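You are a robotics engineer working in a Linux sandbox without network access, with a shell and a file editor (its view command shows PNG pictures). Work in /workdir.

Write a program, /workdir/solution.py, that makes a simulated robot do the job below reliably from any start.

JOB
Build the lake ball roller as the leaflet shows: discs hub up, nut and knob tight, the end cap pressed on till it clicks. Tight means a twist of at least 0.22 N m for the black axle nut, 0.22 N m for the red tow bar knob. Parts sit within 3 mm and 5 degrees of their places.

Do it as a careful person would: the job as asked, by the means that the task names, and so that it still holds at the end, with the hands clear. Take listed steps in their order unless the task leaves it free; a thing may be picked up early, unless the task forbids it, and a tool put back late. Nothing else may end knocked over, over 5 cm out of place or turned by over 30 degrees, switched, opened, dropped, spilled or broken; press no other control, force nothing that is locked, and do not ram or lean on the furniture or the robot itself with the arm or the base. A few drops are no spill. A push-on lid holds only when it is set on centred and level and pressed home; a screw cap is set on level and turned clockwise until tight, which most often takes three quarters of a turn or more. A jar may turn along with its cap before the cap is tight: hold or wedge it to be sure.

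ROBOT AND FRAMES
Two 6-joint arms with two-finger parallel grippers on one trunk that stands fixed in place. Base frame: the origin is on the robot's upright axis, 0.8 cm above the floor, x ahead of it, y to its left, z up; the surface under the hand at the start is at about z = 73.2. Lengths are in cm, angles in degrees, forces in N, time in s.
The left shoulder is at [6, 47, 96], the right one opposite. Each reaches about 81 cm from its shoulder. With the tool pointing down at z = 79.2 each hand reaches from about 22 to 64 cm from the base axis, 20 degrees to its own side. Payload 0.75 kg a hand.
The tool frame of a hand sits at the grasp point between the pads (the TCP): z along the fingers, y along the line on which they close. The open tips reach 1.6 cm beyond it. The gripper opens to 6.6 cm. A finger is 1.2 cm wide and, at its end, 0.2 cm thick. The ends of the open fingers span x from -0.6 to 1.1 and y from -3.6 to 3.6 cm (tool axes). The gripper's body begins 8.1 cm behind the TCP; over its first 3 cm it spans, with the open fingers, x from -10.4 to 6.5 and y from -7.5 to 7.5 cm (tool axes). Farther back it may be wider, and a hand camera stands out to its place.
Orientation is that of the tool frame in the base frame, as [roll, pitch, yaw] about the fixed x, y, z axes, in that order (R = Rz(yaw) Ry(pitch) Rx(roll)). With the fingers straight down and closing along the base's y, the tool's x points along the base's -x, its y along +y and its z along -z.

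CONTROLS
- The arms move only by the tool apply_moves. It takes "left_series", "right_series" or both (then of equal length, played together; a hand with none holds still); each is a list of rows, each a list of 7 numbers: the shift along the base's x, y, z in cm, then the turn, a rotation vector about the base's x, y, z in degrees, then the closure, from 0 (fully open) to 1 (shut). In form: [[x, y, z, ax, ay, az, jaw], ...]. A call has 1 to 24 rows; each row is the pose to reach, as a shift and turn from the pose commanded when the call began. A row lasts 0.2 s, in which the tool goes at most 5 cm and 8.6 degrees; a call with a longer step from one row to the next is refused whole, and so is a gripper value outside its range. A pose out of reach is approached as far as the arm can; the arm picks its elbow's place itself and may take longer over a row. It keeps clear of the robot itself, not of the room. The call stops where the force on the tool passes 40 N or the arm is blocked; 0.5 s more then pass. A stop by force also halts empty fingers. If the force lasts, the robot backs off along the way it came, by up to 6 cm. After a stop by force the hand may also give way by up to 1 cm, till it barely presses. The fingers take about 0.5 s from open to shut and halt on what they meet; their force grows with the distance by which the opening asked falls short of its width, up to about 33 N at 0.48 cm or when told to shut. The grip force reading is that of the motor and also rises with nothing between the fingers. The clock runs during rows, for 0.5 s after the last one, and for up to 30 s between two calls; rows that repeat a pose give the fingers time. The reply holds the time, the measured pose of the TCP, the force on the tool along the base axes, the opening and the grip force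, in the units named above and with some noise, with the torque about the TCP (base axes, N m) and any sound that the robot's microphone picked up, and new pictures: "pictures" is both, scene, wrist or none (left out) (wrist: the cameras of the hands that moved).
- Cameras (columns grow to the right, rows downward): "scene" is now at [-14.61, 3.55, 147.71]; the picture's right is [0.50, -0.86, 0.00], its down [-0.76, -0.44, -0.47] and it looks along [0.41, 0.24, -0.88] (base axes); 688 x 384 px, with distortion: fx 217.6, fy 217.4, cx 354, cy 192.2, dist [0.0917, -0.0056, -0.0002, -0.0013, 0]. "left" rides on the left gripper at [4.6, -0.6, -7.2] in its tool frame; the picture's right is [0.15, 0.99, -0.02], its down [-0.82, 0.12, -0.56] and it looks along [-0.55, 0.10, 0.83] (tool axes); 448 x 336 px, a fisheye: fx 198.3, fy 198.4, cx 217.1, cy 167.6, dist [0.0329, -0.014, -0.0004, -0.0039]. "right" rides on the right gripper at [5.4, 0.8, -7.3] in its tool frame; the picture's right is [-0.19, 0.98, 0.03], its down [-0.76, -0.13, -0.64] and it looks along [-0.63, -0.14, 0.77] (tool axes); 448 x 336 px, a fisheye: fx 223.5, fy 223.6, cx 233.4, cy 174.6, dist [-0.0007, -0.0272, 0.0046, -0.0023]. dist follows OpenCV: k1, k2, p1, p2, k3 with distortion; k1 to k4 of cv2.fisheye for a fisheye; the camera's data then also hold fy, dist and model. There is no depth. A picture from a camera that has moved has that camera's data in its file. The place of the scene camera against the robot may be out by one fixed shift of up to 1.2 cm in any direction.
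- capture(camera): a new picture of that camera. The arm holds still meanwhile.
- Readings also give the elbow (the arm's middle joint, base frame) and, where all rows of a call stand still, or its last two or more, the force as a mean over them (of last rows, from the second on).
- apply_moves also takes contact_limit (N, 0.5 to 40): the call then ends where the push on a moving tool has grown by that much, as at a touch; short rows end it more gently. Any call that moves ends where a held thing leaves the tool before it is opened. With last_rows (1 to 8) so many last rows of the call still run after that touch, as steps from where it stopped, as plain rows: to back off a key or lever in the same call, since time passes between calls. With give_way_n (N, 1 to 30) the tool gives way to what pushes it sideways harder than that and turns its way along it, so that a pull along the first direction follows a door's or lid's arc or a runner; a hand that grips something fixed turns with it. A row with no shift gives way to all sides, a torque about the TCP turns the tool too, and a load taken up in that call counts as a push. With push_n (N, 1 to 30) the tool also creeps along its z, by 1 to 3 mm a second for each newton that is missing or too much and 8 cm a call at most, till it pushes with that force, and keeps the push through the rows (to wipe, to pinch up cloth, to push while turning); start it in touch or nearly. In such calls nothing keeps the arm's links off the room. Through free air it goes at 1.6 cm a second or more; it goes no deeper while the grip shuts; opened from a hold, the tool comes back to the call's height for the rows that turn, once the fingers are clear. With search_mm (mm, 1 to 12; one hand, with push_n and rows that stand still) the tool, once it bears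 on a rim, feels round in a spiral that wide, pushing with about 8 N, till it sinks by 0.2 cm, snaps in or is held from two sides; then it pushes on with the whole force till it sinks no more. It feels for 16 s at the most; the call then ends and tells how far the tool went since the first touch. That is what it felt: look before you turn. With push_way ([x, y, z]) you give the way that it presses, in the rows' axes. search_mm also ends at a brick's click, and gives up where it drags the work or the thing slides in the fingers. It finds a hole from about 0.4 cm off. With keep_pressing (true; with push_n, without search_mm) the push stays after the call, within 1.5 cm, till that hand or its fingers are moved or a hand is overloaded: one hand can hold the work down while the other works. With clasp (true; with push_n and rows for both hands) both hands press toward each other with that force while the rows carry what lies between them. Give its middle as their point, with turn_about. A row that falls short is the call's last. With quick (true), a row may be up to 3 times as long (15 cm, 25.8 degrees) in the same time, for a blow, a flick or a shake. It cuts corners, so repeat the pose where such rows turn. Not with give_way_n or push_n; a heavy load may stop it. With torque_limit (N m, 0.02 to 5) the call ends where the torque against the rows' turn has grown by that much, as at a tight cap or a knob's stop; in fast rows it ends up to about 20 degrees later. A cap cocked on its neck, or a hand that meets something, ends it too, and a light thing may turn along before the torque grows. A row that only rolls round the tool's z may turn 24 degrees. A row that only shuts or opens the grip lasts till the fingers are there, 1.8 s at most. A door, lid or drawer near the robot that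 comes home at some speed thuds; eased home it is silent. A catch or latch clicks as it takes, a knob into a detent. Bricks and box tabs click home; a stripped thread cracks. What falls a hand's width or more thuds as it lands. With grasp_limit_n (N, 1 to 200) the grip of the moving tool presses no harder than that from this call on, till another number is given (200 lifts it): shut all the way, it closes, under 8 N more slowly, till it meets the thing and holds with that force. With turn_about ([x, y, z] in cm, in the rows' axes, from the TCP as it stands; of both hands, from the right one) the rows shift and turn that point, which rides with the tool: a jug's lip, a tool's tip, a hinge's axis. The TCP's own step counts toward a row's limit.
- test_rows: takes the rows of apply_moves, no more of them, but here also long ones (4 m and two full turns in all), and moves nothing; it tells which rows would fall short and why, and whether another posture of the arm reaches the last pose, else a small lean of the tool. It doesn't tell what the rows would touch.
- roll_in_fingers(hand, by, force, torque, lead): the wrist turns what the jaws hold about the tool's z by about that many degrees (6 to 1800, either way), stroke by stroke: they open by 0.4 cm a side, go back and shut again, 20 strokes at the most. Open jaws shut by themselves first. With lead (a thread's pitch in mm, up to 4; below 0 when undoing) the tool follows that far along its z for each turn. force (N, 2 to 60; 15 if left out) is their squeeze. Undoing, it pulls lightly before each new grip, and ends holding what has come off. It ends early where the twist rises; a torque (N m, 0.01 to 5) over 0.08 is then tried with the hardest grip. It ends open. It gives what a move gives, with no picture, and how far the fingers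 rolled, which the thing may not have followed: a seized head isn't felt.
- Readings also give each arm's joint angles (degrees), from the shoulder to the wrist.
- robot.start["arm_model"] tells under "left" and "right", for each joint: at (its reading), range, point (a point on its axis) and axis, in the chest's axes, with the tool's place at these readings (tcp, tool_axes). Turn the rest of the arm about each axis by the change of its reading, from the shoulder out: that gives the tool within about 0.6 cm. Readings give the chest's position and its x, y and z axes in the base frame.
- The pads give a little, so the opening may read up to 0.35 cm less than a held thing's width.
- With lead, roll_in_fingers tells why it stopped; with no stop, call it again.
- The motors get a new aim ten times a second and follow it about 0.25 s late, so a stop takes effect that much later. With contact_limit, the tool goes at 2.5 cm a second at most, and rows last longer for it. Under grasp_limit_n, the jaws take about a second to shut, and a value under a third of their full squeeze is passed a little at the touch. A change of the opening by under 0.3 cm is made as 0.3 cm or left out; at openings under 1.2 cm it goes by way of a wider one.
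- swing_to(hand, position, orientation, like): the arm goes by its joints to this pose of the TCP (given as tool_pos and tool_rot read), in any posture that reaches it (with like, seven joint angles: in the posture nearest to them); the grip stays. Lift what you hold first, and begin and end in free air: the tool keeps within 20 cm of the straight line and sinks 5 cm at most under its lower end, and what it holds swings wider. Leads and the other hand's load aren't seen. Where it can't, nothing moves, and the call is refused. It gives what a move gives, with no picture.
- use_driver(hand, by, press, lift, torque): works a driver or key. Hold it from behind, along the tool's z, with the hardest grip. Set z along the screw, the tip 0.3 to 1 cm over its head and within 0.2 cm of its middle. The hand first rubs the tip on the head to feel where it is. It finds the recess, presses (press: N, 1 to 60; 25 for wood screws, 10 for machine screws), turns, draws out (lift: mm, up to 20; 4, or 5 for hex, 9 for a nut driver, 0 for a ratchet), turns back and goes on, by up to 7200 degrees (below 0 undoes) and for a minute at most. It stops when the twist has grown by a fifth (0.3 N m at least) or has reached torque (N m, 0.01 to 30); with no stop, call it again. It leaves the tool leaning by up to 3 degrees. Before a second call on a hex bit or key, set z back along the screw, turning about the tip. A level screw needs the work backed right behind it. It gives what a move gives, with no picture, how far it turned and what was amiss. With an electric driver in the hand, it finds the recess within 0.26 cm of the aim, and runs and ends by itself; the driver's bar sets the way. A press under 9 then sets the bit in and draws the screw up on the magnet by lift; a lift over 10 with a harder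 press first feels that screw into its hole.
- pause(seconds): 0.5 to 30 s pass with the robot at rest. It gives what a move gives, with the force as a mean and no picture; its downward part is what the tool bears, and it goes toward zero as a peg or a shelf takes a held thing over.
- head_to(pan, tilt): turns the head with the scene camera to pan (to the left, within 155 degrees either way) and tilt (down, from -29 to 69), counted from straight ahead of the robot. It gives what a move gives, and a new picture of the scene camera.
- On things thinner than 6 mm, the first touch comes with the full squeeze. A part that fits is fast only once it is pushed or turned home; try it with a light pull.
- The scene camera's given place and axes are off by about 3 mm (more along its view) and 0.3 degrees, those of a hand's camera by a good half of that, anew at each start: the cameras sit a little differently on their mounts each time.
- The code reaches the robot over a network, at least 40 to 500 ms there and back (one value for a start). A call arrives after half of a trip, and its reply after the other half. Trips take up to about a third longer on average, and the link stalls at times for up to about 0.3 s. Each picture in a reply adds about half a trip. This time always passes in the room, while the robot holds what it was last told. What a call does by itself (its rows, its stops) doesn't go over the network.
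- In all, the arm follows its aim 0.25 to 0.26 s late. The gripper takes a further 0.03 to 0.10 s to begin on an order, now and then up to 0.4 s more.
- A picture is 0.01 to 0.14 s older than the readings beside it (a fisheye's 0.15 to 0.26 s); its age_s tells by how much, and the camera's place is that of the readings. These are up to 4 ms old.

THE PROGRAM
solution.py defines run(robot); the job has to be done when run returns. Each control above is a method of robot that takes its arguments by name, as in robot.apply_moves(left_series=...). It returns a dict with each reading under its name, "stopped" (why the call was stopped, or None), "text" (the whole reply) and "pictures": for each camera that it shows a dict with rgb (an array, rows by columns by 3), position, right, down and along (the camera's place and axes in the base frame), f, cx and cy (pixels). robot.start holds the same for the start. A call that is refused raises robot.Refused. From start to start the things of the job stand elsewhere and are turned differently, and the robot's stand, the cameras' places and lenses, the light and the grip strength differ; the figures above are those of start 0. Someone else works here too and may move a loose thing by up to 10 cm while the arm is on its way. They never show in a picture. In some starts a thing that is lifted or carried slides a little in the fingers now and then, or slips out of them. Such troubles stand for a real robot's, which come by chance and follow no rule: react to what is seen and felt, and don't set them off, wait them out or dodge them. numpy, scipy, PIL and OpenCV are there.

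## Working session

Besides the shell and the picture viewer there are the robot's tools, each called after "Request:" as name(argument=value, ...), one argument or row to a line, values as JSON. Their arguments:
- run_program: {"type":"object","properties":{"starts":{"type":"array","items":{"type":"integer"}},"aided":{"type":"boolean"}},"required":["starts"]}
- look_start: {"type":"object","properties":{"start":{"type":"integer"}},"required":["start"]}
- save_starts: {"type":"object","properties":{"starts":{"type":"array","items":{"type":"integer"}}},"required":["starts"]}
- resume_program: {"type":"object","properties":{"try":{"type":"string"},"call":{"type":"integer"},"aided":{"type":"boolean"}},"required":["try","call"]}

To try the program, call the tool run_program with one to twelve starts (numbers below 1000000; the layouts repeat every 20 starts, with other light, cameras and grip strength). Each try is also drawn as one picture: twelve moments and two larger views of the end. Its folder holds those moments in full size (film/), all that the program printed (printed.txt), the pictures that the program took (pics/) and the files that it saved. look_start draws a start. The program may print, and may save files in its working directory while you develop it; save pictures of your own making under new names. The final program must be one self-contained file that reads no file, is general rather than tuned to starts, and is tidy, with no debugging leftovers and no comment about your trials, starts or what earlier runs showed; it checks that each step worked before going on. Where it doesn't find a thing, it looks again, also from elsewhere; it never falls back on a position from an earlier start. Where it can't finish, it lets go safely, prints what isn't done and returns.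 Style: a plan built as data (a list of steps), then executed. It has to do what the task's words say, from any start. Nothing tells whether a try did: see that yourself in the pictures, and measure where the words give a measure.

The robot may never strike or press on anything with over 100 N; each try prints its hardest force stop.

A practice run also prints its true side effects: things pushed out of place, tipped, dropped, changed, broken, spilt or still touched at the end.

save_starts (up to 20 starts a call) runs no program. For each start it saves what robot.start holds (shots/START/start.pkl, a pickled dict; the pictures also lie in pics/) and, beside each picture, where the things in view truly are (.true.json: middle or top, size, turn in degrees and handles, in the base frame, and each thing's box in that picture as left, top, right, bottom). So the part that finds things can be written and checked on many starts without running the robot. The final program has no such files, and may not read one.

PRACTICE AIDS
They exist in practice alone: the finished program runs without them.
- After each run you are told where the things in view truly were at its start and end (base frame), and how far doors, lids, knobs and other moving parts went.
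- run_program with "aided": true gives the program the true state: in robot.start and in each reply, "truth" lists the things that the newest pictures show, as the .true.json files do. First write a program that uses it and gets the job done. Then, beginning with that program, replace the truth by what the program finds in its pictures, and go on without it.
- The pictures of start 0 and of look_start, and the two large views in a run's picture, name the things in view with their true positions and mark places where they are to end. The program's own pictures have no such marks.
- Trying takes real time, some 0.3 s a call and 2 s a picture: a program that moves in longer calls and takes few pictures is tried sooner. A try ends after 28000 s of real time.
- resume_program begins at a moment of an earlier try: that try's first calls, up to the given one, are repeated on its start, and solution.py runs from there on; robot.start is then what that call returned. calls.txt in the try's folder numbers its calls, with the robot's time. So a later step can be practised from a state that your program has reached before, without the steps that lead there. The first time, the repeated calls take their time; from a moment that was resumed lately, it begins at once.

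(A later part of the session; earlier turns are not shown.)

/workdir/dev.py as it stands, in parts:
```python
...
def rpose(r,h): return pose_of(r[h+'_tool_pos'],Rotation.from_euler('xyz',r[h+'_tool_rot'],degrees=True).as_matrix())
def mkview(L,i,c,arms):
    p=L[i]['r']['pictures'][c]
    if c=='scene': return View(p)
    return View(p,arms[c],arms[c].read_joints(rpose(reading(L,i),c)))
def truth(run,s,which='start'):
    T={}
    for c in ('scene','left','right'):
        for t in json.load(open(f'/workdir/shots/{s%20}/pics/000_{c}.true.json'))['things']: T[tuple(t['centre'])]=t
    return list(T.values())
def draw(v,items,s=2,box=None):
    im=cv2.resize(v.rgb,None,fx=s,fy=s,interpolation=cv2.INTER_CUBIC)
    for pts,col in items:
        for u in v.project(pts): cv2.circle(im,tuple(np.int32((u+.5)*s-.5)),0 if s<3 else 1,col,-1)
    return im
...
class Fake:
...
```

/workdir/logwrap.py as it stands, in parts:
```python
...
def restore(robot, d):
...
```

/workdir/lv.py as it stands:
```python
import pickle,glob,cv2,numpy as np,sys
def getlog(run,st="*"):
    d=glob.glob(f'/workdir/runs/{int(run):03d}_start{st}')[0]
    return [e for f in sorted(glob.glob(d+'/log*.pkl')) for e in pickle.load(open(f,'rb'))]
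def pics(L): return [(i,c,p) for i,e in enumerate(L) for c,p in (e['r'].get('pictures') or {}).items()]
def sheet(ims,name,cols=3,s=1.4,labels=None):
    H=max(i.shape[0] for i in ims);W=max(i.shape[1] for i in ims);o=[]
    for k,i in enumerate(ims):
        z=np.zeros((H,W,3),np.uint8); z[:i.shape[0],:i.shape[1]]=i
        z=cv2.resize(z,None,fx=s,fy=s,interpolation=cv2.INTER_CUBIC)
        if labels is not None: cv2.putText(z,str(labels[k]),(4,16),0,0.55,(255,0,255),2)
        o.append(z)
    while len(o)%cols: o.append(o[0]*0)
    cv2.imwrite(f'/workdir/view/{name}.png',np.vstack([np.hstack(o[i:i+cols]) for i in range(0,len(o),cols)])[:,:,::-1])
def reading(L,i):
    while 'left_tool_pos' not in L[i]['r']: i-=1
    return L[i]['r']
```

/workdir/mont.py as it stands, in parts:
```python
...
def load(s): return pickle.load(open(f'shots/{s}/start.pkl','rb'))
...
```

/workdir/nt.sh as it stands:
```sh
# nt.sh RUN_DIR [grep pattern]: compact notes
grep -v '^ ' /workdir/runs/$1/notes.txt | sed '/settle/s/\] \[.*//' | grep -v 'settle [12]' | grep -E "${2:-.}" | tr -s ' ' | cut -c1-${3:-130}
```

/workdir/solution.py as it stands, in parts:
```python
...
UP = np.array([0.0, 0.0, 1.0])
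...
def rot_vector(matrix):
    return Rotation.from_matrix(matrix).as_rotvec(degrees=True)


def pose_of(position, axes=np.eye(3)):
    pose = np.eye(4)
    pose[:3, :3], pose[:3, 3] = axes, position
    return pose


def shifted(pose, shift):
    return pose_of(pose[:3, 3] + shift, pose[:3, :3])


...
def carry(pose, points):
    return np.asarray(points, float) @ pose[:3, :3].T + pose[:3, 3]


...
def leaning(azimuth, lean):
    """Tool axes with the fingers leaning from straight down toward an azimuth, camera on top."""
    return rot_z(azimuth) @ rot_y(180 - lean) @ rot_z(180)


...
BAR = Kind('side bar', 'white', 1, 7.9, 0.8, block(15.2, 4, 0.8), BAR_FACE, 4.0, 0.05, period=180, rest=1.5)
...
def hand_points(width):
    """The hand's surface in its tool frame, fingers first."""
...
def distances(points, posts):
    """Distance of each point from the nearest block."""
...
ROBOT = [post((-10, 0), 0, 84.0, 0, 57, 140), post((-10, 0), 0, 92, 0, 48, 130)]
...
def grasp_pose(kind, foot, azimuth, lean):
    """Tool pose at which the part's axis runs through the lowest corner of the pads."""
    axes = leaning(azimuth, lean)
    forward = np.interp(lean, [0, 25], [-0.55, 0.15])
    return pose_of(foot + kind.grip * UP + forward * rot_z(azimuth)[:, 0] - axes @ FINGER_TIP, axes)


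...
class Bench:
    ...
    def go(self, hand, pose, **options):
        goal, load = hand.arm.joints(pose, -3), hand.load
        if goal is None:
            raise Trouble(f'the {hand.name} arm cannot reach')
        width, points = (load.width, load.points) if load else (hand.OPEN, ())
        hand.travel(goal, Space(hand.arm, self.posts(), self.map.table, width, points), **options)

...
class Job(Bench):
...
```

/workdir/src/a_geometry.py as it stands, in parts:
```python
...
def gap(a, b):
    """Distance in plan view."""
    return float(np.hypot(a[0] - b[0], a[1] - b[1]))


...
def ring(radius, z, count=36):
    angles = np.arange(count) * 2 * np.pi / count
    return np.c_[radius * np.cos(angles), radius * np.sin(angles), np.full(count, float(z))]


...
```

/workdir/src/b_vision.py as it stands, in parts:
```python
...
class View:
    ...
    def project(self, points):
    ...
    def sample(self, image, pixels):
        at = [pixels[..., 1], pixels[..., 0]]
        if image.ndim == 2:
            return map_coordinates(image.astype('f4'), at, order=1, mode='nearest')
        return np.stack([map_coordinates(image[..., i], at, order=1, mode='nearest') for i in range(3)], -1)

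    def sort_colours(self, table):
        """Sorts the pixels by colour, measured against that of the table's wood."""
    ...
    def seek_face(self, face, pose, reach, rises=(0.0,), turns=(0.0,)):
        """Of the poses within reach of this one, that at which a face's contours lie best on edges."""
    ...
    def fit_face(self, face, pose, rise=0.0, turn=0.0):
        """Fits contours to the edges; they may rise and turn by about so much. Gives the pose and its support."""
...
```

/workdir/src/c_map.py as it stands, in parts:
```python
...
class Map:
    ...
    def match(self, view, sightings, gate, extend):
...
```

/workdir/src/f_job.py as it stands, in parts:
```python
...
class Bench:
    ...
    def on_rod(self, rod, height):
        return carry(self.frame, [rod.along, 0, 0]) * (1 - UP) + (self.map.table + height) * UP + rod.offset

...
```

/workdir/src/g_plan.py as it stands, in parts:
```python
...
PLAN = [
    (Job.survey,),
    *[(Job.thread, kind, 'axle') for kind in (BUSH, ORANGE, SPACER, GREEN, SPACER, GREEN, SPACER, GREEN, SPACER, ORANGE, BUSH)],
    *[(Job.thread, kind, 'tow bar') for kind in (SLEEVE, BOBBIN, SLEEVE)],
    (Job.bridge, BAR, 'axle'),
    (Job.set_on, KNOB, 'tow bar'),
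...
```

```bash
cd /workdir
OMP_NUM_THREADS=1 python3 - <<'E'
from dev import *
for s in range(20):
    T=truth(0,s)
    b=[(t['centre'],t['yaw']) for t in T if t['name']=='side bar']
    near=[(t['name'],t['centre'][:2]) for t in T if t['centre'][0]<23.5]
    far=[(t['name'],t['centre'][:2],round(min(gap(t['centre'],(6,47)),gap(t['centre'],(6,-47))))) for t in T if min(gap(t['centre'],(6,47)),gap(t['centre'],(6,-47)))>67]
    print(s,b,near,far)
E
grep -h -i 'reach' runs/0*/notes.txt | grep STOP | cut -c1-400 | head -5
```

```text
0 [([38.9, 19.6, 75.2], -66.0)] [] [('black spacer', [60.9, -7.1], 68)]
1 [([25.8, 11.2, 75.6], 101.0)] [('orange disc', [22.7, 54.8])] []
2 [([27.3, 16.3, 76.1], 111.0)] [('black axle nut', [23.3, 0.4])] [('black spacer', [56.2, -0.4], 68)]
3 [([36.2, 31.1, 76.6], 80.0)] [] [('green disc', [66.9, 18.2], 67)]
4 [([44.5, 26.3, 76.3], 82.0)] [] [('black spacer', [57.6, 2.4], 68), ('green disc', [71.0, -17.4], 71)]
5 [([29.2, 14.2, 75.4], -88.0)] [] [('orange disc', [68.9, -16.0], 70), ('white bush', [63.1, 3.8], 72)]
6 [([30.3, 27.7, 76.7], 89.0)] [('black spacer', [23.4, 17.3])] [('black spacer', [59.0, -5.5], 67)]
7 [([30.4, 38.6, 76.5], -147.0)] [] [('black spacer', [65.7, -6.8], 72)]
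8 [([27.3, 20.8, 75.3], 145.0)] [] []
9 [([28.5, 34.9, 75.4], -87.0)] [] []
10 [([25.1, 12.3, 76.0], -93.0)] [] [('black spacer', [66.5, -15.8], 68)]
11 [([31.2, 21.1, 75.7], 53.0)] [] []
12 [([31.4, 15.4, 75.1], 89.0)] [] []
13 [([30.7, 28.3, 76.4], 89.0)] [] [('black spacer', [62.3, -1.8], 72)]
14 [([27.7, 32.1, 77.0], -85.0)] [] [('orange disc', [54.7, -0.3], 67)]
15 [([36.1, 41.9, 76.2], 137.0)] [] []
16 [([41.3, 34.4, 76.3], 75.0)] [] []
17 [([24.8, 38.4, 76.0], -99.0)] [] [('black spacer', [60.0, 6.5], 68)]
18 [([34.3, 30.6, 75.6], -76.0)] [] [('green disc', [63.6, 8.6], 69)]
19 [([35.6, 18.9, 75.6], 107.0)] [] [('black spacer', [66.3, 11.1], 70)]
```

```bash
cd /workdir && cat > exp.py <<'E'
def run(robot):
    job = Job(robot); hand = job.left
    def test(pose):
        rows=[]
        for p in (shifted(pose, 8*UP), pose):
            rows.append([*(p[:3,3]-hand.aim[:3,3]), *rot_vector(p[:3,:3]@hand.aim[:3,:3].T), 0.05])
        r = robot.test_rows(left_series=np.array(rows).tolist())
        return r['text']
    first = True
    for az in (270,):
        job.go(hand, pose_of([30, 12, 100], leaning(az, 20)))
        good = test(pose_of([30, 12, 95], leaning(az, 20))); print(good)
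        for lean in (35, 20, 0):
            for z in (72, 74, 75, 76, 77, 78, 80):
                lo, hi = 20.0, 30.0
                for _ in range(6):
                    x = (lo+hi)/2
                    pose = grasp_pose(BAR, np.array([x, 12, z]), az, lean)
                    t = test(pose)
                    if t == good: hi = x
                    else:
                        lo = x
                        if first: print(t); first = False
                pose = grasp_pose(BAR, np.array([hi, 12, z]), az, lean)
                print(lean, z, round(hi, 2), round(distances(carry(pose, hand_points(6.2)), ROBOT).min(), 2), end=' | ')
            print()
E
cat src/[a-g]_*.py exp.py logwrap.py > solution.py
```

```text
(no output)
```

Request:
run_program(
  starts=[50],
  aided=true,
)

```text
start 50: the program ran to its end; ended at 51 s after 130 calls; force stops 0; side effects: none; picture: runs/021_start50/film.png
truly, at the start (base frame, cm): white bush middle [23.9, -4.8, 74.6], turned -1.0 degrees; orange disc middle [48.8, -4.9, 74.8], turned 110.0 degrees; black spacer middle [31.8, 18.4, 75.3], turned 40.0 degrees; green disc middle [56.1, 14.4, 74.8], turned 91.0 degrees; black spacer middle [54.7, -22.3, 75.3], turned 147.0 degrees; green disc middle [42.9, 37.3, 74.8], turned 13.0 degrees; black spacer middle [40.3, -1.8, 75.3], turned 172.0 degrees; green disc middle [30.7, 65.9, 74.8], turned 131.0 degrees; black spacer middle [66.5, -15.8, 75.3], turned 77.0 degrees; orange disc middle [24.1, 30.6, 74.8], turned -170.0 degrees; white bush middle [30.6, -0.8, 74.6], turned 20.0 degrees; grey sleeve middle [42.2, -20.4, 79.8], turned -144.0 degrees; yellow rope bobbin middle [24.6, -25.3, 75.2], turned 8.0 degrees; grey sleeve middle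 [44.1, -23.0, 79.8], turned -23.0 degrees; side bar middle [25.1, 12.3, 76.0], turned -93.0 degrees; black axle nut middle [50.5, -15.2, 75.0], turned -120.0 degrees
truly, at the end (base frame, cm): white bush middle [23.9, -4.8, 74.6], turned -1.0 degrees; orange disc middle [48.8, -4.9, 74.8], turned 110.0 degrees; black spacer middle [31.8, 18.4, 75.3], turned 40.0 degrees; green disc middle [56.1, 14.4, 74.8], turned 91.0 degrees; black spacer middle [54.7, -22.3, 75.3], turned 147.0 degrees; green disc middle [42.9, 37.3, 74.8], turned 13.0 degrees; black spacer middle [40.3, -1.8, 75.3], turned 172.0 degrees; green disc middle [30.7, 65.9, 74.8], turned 131.0 degrees; black spacer middle [66.5, -15.8, 75.3], turned 77.0 degrees; orange disc middle [24.1, 30.6, 74.8], turned -170.0 degrees; white bush middle [30.6, -0.8, 74.6], turned 20.0 degrees; grey sleeve middle [42.2, -20.4, 79.8], turned -144.0 degrees; yellow rope bobbin middle [24.6, -25.3, 75.2], turned 8.0 degrees; grey sleeve middle [44.1, -23.0, 79.8], turned -23.0 degrees; side bar middle [25.1, 12.3, 76.0], turned -93.0 degrees; black axle nut middle [50.5, -15.2, 75.0], turned -120.0 degrees
every row is in reach
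left hand would fall short: row 2 (row 2: the arm would meet the robot's body; short by 5.2 cm and 0.0 degrees; no clear posture reaches the last pose from here; it does with the tool turned by [-11.0, 9.0, -6.0] degrees about the base axes)
35 72 25.31 0.0 | 35 74 25.31 0.0 | 35 75 25.31 0.0 | 35 76 25.31 0.0 | 35 77 25.0 0.0 | 35 78 23.75 0.0 | 35 80 23.59 0.0 | 
20 72 25.31 0.0 | 20 74 25.31 0.0 | 20 75 25.31 0.0 | 20 76 23.75 0.0 | 20 77 23.75 0.0 | 20 78 23.59 0.0 | 20 80 22.97 0.0 | 
0 72 25.47 0.0 | 0 74 25.31 0.0 | 0 75 23.75 0.0 | 0 76 23.75 0.0 | 0 77 23.59 0.0 | 0 78 23.44 0.0 | 0 80 22.66 0.0 |
```

```bash
cd /workdir; python3 - <<'E'
import re,glob,numpy as np
for f in sorted(glob.glob('/workdir/runs/020_*/notes.txt')):
    tag='';out=[];n=0
    for l in open(f):
        if '=====' in l: tag=l.split('=====')[1].strip().replace('thread ',''); n=0
        m=re.match(r'(\d+) regard \[(.*)\] (\S+) (\S+)',l)
        if m:
            v=np.array(m[2].split(),float)
            if np.linalg.norm(v)>0.2 or float(m[3])<0.6: out.append(f'{m[1]} {tag} {v.tolist()} s{m[3]} w{m[4]}')
        if ' past ' in l:
            n+=1
            if n>=4: out.append(f'{l.split()[0]} {tag} past#{n}')
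    print(f[-20:-10],*out,sep='\n   ')
E
```

```text
20_start41
20_start42
20_start43
20_start44
20_start45
   103 green disc [0.05, -0.03, -0.05] s0.59 w0.00
20_start46
20_start47
   31 white bush [0.16, -0.06, -0.46] s0.80 w-0.03
   48 orange disc [-0.14, 0.01, -0.17] s0.78 w-0.10
   107 black spacer [0.02, -0.06, -0.33] s0.93 w0.00
   153 green disc [-0.08, -0.0, -0.32] s0.82 w-0.02
   330 set_on red tow bar knob past#4
20_start48
20_start49
   279 grey sleeve past#4
   282 grey sleeve past#5
   288 grey sleeve past#6
   292 grey sleeve past#7
20_start50
   170 green disc [0.02, -0.04, -0.32] s0.78 w0.00
```

```bash
cd /workdir && sh nt.sh 020_start50 | awk '$1>=295 && $1<=312'; for s in 47 49; do sh nt.sh 020_start$s 'tip|press|on thread|left on|bar down|stroke \[' 150 | tail -18; done
```

```text
295 pick left yellow bobbin [27.47 -3.29] [ 66.76 240. 35. ]
297 inspect yellow bobbin [28.29 -2.57 74.06] 1.00
298 down [ 0.05 -0.06 0.09]
299 grip 3.02
299 inspect yellow bobbin [28.36 -2.7 74.1 ] 0.97
300 approach [160.66 40. 0.57]
303 regard [ 0.05 0.01 -0.03] 0.95 0.00
305 past 24.80 [-0.04 -0.18 0.03] [ 9.6 -15.6 2.9]
306 regard [-0. 0.03 0.02] 0.97 0.00
307 past 22.50 [0.02 0. 0.09] [ 4.4 -5.2 4.9]
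310 tip tow bar [-0.01 -0. -0. ] 0.86
310 TROUBLE the left arm cannot reach
232 tip tow bar [0.01 0.09 0. ] 0.67
250 tip tow bar [-0.01 0.12 0. ] 0.94
265 tip tow bar [-0.03 -0.04 0. ] 0.64
279 tip tow bar [-0.29 -0.02 0. ] 0.67
282 tip axle [-0.13 0.07 0. ] 0.86
282 tip tow bar [-0.06 0.03 -0. ] 1.00
298 bar down [ 0.04 -0.02 0.5 ]
303 tip tow bar [ 0.05 -0.05 0. ] 0.81
331 on thread [-0.03 0.03 0.4 ] [] [-3.7 -0.4 11.6 0.1 0.37 0.15]
333 left on []
333 stroke [ 51.33 -8. 240. 60. ]
417 tip axle [-0.14 -0.08 0. ] 0.81
445 on thread [0.17 0.09 0.24] ([47.9, 38.7, 99.6], -41.0, 0, '') [ 2.3 -1.3 8.7 0.05 0.31 0.13]
447 left on ([47.9, 38.7, 99.6], -41.0, 0, '')
447 stroke [ 51.33 -8. 240. 60. ]
529 ===== press blue end cap
531 tip axle [0.21 0.04 0. ] 0.83
544 press 1.00 [0.05 0.03 0.18] [-4.3 1.9 17.7 0.12 0.22 0.17] ['heard: snap']
309 tip tow bar [-0.22 -0. 0. ] 0.56
326 tip tow bar [-0.01 -0.06 0. ] 0.83
329 tip axle [ 0.04 0.07 -0. ] 0.86
329 tip tow bar [-0.03 0.14 -0. ] 1.00
342 bar down [ 0.07 -0.03 0.35]
347 tip tow bar [ 0.03 -0.11 0. ] 0.69
361 on thread [ 0.01 -0.04 0.2 ] [] [ 0.7 -1.9 5.2 0.02 0.07 0.06]
363 left on []
363 stroke [ 59.47 -8. 240. 60. ]
447 tip axle [ 0.1 -0.03 0. ] 0.83
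459 on thread [ 0.01 -0.02 0.17] ([46.4, 30.4, 98.5], -50.0, 0, '') [-5.5 -2.5 19.1 0.2 0.28 0.23]
461 left on ([46.4, 30.4, 98.5], -50.0, 0, '')
461 stroke [ 51.33 -8. 240. 60. ]
545 ===== press blue end cap
547 tip axle [-0.03 -0.05 0. ] 0.89
574 press 1.00 [0.06 0.03 0.25] [-2. -0.4 17.1 0.17 0.22 0.16] []
575 press 1.20 [0.07 0.02 0.44] [-3. 0.4 21.8 0.17 0.19 0.18] []
576 press 1.40 [0.05 0.06 0.55] [-5.3 2.6 26.8 0.27 0.09 0.18] ['heard: snap']
```

```bash
cd /workdir && cat > t_slip.py <<'E'
# true in-hand motion of held parts (aided runs)
from dev import *
run=int(sys.argv[1])
for d in sorted(glob.glob(f'runs/{run:03d}_start*')):
    s=int(d.split('start')[1]); L=getlog(run,s); last={}
    for i,e in enumerate(L):
        r=e['r']
        if 'left_tool_pos' not in r: continue
        if r.get('stopped') and 'torque' not in r['stopped']: print(s,i,e['tag'],r['stopped'][:110])
        for h in ('left','right'):
            cur=None
            if r[h+'_grip_force']>20:
                P=rpose(r,h); T=[(np.linalg.norm(np.array(t['centre'])-P[:3,3]),k) for k,t in enumerate(r.get('truth',[]))]
                if T and min(T)[0]<3.5:
                    t=r['truth'][min(T)[1]]; cur=(t['name'],carry(np.linalg.inv(P),t['centre']),t['tilt'],i)
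                    if last.get(h) and last[h][0]==cur[0] and np.linalg.norm(last[h][1]-cur[1])>0.33: print(s,last[h][3],i,h,cur[0],P[:3,:3]@(cur[1]-last[h][1]),cur[2],r[h+'_width'])
                    last[h]=cur
            else: last[h]=None
E
OMP_NUM_THREADS=1 python3 t_slip.py 20 | head -70; OMP_NUM_THREADS=1 python3 -c "
from dev import *
L=getlog(20,50)
for i in range(289,300): print(i,[t['centre'] for t in L[i]['r'].get('truth',[]) if 'bobb' in t['name']],L[i]['r']['right_tool_pos'],L[i]['r']['right_width'])"
```

```text
41 29 30 left white bush [-0.83 -0.27 -0.27] 0 2.7
41 43 44 left orange disc [-0.44 -0.1  -0.41] 0 3.06
41 59 60 left black spacer [ 0.27  0.24 -0.45] 41 2.22
41 60 61 left black spacer [-0.05  0.5  -0.8 ] 0 2.22
41 77 78 left green disc [ 0.02  0.46 -0.43] 39 3.09
41 78 79 left green disc [ 0.04  0.46 -0.5 ] 31 3.09
41 79 80 left green disc [-0.51  0.18 -0.5 ] 0 3.09
41 96 97 left black spacer [-0.16  0.79 -0.81] 50 2.25
41 97 98 left black spacer [-0.11  1.01 -0.7 ] 28 2.25
41 98 99 left black spacer [-0.48  0.09 -0.4 ] 0 2.25
41 113 114 left green disc [-0.3   0.19 -0.5 ] 23 2.88
41 114 115 left green disc [-0.15  0.42 -0.69] 46 2.88
41 115 116 left green disc [-0.36  0.4  -0.66] 1 2.88
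41 131 132 left black spacer [ 0.15  0.68 -0.76] 51 2.28
41 132 133 left black spacer [-0.18  0.91 -0.86] 0 2.28
41 151 152 left green disc [-0.1   0.14 -0.77] 9 3.09
41 169 170 right black spacer [-0.17 -0.39 -0.18] 1 2.28
41 181 182 left black spacer [ 0.49  0.74 -0.83] 52 2.28
41 182 183 left black spacer [-0.35  0.91 -0.79] 0 2.28
41 200 201 left orange disc [-0.13  0.02 -0.52] 10 2.88
41 214 215 left white bush [-0.81 -0.4  -0.12] 0 2.58
41 240 241 left grey sleeve [ 0.38  1.4  -0.81] 67 1.89
41 241 242 left grey sleeve [-0.74  1.11 -0.71] 1 1.89
41 256 257 left yellow rope bobbin [ 0.78 -0.35 -0.07] 0 3.03
41 284 285 left grey sleeve [ 0.34  0.71 -0.72] 47 1.89
42 158 159 left green disc [-0.08  0.25 -0.25] 17 3.08
42 179 180 right black spacer [-0.16 -0.41  0.15] 0 2.16
42 211 212 left orange disc [-0.12  0.29 -0.22] 0 3.1
43 46 47 left orange disc [ 0.03 -0.58  0.36] 0 2.92
43 62 63 left black spacer [ 0.08 -0.56  0.28] 20 2.27
43 79 80 left green disc [-0.38  0.12 -0.25] 42 3.06
43 99 100 left black spacer [ 0.26 -0.61  0.25] 57 2.23
43 100 101 left black spacer [ 0.18 -0.36 -0.02] 0 2.23
43 118 119 left green disc [-0.05 -0.51  0.34] 0 2.94
43 133 134 left black spacer [ 0.15 -0.45  0.18] 51 2.27
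43 134 135 left black spacer [ 0.22 -0.35 -0.02] 1 2.27
44 31 32 left white bush [-0.71 -0.11 -0.53] 0 2.49
44 64 65 left black spacer [-0.18  0.19 -0.63] 33 2.16
44 65 66 left black spacer [-0.2   0.76 -0.9 ] 1 2.16
44 82 83 left green disc [ 0.19  0.14 -0.44] 41 3.04
44 83 84 left green disc [-0.09  0.69 -0.74] 1 3.04
44 99 100 left black spacer [-0.95 -0.5  -0.63] 0 2.16
44 125 126 right green disc [ 0.31 -0.51 -0.05] 73 2.86
44 126 127 right green disc [ 0.38 -0.32 -0.22] 0 2.85
44 141 142 left green disc [0.27 0.48 0.06] 1 3.02
44 158 159 left black spacer [-0.4   0.82 -0.82] 54 2.15
44 159 160 left black spacer [-0.56  1.12 -0.75] 30 2.15
44 160 161 left black spacer [-0.26  0.11 -0.28] 0 2.15
45 38 39 left white bush [ 0.11 -0.22  0.32] 37 2.67
45 39 40 left white bush [ 0.03 -0.73  0.64] 13 2.67
45 57 58 left orange disc [0.38 0.09 0.18] 1 3.07
45 80 81 left black spacer [ 0.1  -0.68  0.69] 1 2.17
45 98 99 left green disc [ 0.55 -0.53  0.54] 0 2.98
45 115 116 left black spacer [-0.03 -0.62  0.65] 58 2.2
45 116 117 left black spacer [ 0.08 -0.89  0.53] 5 2.2
45 132 133 left green disc [ 0.37 -0.39  0.43] 0 3.04
45 152 153 right black spacer [-0.29 -0.23 -0.23] 1 2.29
45 153 154 right black spacer [ 0.76 -0.69  0.42] 43 2.29
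45 154 155 right black spacer [ 0.42 -0.04  0.17] 0 2.29
45 166 167 left black spacer [-0.13 -0.62  0.64] 56 2.2
45 167 168 left black spacer [ 0.17 -0.81  0.67] 0 2.2
45 187 188 left green disc [ 0.37 -0.39  0.53] 1 2.94
45 206 207 right black spacer [ 0.72 -0.6   0.27] 1 2.17
45 218 219 left black spacer [-0.02 -0.61  0.67] 52 2.2
45 219 220 left black spacer [ 0.18 -0.79  0.62] 1 2.2
45 242 243 right orange disc [ 0.42 -0.72  0.18] 51 2.88
45 243 244 right orange disc [ 0.35 -0.05  0.09] 1 2.88
45 254 255 left orange disc [ 0.02 -0.62  0.59] 53 3.04
45 255 256 left orange disc [ 0.03 -1.    0.6 ] 0 3.04
46 67 68 left black spacer [-0.11  0.49 -0.3 ] 20 2.24
289 [[24.8, -25.2, 81.1]] [25.87, -25.82, 82.33] 3.02
290 [[27.6, -3.4, 80.3]] [28.54, -4.47, 81.43] 3.02
291 [[27.5, -3.2, 75.3]] [28.5, -4.27, 76.39] 3.02
292 [[28.4, -2.6, 75.2]] [28.47, -4.31, 76.25] 5.6
293 [[28.3, -2.7, 75.2]] [28.35, -4.37, 82.0] 5.6
294 [[28.3, -2.7, 75.2]] [20.24, -51.3, 112.39] 5.6
295 [[28.3, -2.7, 75.2]] [19.56, -51.51, 112.51] 5.6
296 [[28.3, -2.7, 75.2]] [19.56, -51.49, 112.51] 5.6
297 [[28.3, -2.7, 75.2]] [19.56, -51.48, 112.51] 5.6
298 [[28.3, -2.7, 75.2]] [19.56, -51.48, 112.51] 5.6
299 [[28.4, -2.8, 75.2]] [19.56, -51.48, 112.51] 5.6
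```

```bash
cd /workdir && rm -f view/a.png && cat > t_seat.py <<'E'
from dev import *
import collections
res=collections.defaultdict(lambda:([],[])); ims=[];lab=[]
steps=[st for st in PLAN if st[0] is Job.thread]
def score(job,v,kind,rod,level):
    pose=pose_of(job.on_rod(rod,level))
    face=(ring(5.5,0.4,60),) if kind.radius>5 else kind.face[:1]
    p=v.seek_face(face,pose,0.5); p,sup=v.fit_face(face,p,0.05)
    px=v.project(carry(p,face[0]*[0.8,0.8,1]))
    col=max(v.sample(m,px).mean() for m in v.colours[kind.colour])
    return round(sup,2),round(float(col),2),p,face
for s in range(41,51):
    calls=[int(f[-7:-4]) for f in sorted(glob.glob(f'runs/020_start{s}/state_*'))]
    L=getlog(20,s)
    for n,call in enumerate(calls[2:16]):
        job=restore(Fake(L[0]['r']),pickle.load(open(f'runs/020_start{s}/state_{call:03d}.pkl','rb')))
        v=mkview(L,call,'left',{'left':job.left.arm}); v.sort_colours(job.map.table)
        rod=job.rods[steps[n][2]]; kind,level=rod.stack[-1]
        a=score(job,v,kind,rod,level); res[n,kind.name][0].append(a[:2])
        if s in (41,47,49):
            u=v.project(carry(a[2],kind.height*UP)); im=draw(v,[(carry(a[2],a[3][0][::3]),(255,0,255))],2)
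            ims.append(cv2.getRectSubPix(im,(130,200),(float(u[0]*2),float(u[1]*2-40)))); lab.append(n)
        if n+1<len(steps) and steps[n+1][2]==steps[n][2]:
            res[n+1,steps[n+1][1].name][1].append(score(job,v,steps[n+1][1],rod,rod.level)[:2])
for k,(a,b) in sorted(res.items()): print(k,'+',' '.join('%d/%d'%(x*100,y*100) for x,y in a),'  -',' '.join('%d/%d'%(x*100,y*100) for x,y in b))
sheet(ims,'a',14,1,lab)
E
OMP_NUM_THREADS=1 python3 t_seat.py
```

```text
(0, 'white bush') + 81/88 79/100 57/96 73/88 79/93 60/100 60/92 57/89 71/87 94/87   - 
(1, 'orange disc') + 98/97 98/93 97/100 97/96 90/97 100/95 100/94 98/100 98/100 98/100   - 43/0 48/0 47/0 56/0 28/0 33/0 55/0 42/0 55/2 48/3
(2, 'black spacer') + 96/34 85/73 94/4 92/6 77/35 75/38 96/63 90/1 88/0 85/31   - 71/2 69/0 71/0 65/0 54/0 71/0 65/0 65/0 54/0 57/0
(3, 'green disc') + 98/93 98/94 95/93 98/95 97/93 93/95 100/93 95/95 97/93 98/93   - 48/0 50/0 56/0 57/0 48/0 50/0 57/0 48/0 45/0 40/0
(4, 'black spacer') + 90/51 94/0 90/24 62/1 67/20 62/0 85/2 90/0 90/6 85/30   - 42/9 56/0 62/0 57/0 52/7 48/0 52/0 52/0 65/0 54/14
(5, 'green disc') + 87/93 82/93 78/94 78/95 90/93 90/93 100/93 80/94 92/93   - 48/57 35/60 57/62 53/64 28/53 43/59 52/59 47/80 53/65 50/61
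(6, 'black spacer') + 77/60 90/2 83/21 92/4 81/87 88/9 90/1 90/12 83/52   - 42/14 57/0 48/17 65/2 48/2 56/0 56/0 48/0 56/12
(7, 'green disc') + 97/95 93/96 92/93 95/95 95/96 95/97 100/96   - 32/52 32/68 37/62 37/59 23/49 43/50 42/61 45/53 37/56
(8, 'black spacer') + 92/89 81/8 77/99 96/17 85/44 85/89   - 50/23 46/0 31/17 60/2 56/0 60/0 40/24
(9, 'orange disc') + 97/97 97/94 90/96 100/96 98/97 98/97   - 33/0 27/0 18/0 42/0 35/0 43/0
(10, 'white bush') + 98/96 85/100 94/100 96/94   - 65/10 62/15 52/11 60/17 67/13 65/8
(11, 'grey sleeve') + 85/76 88/69 65/69 71/76   - 
(12, 'yellow bobbin') + 88/92 81/100 88/89   - 48/9 44/18 56/11 35/6
(13, 'grey sleeve') + 48/81 57/83 96/90   - 52/37 52/34 54/26
```

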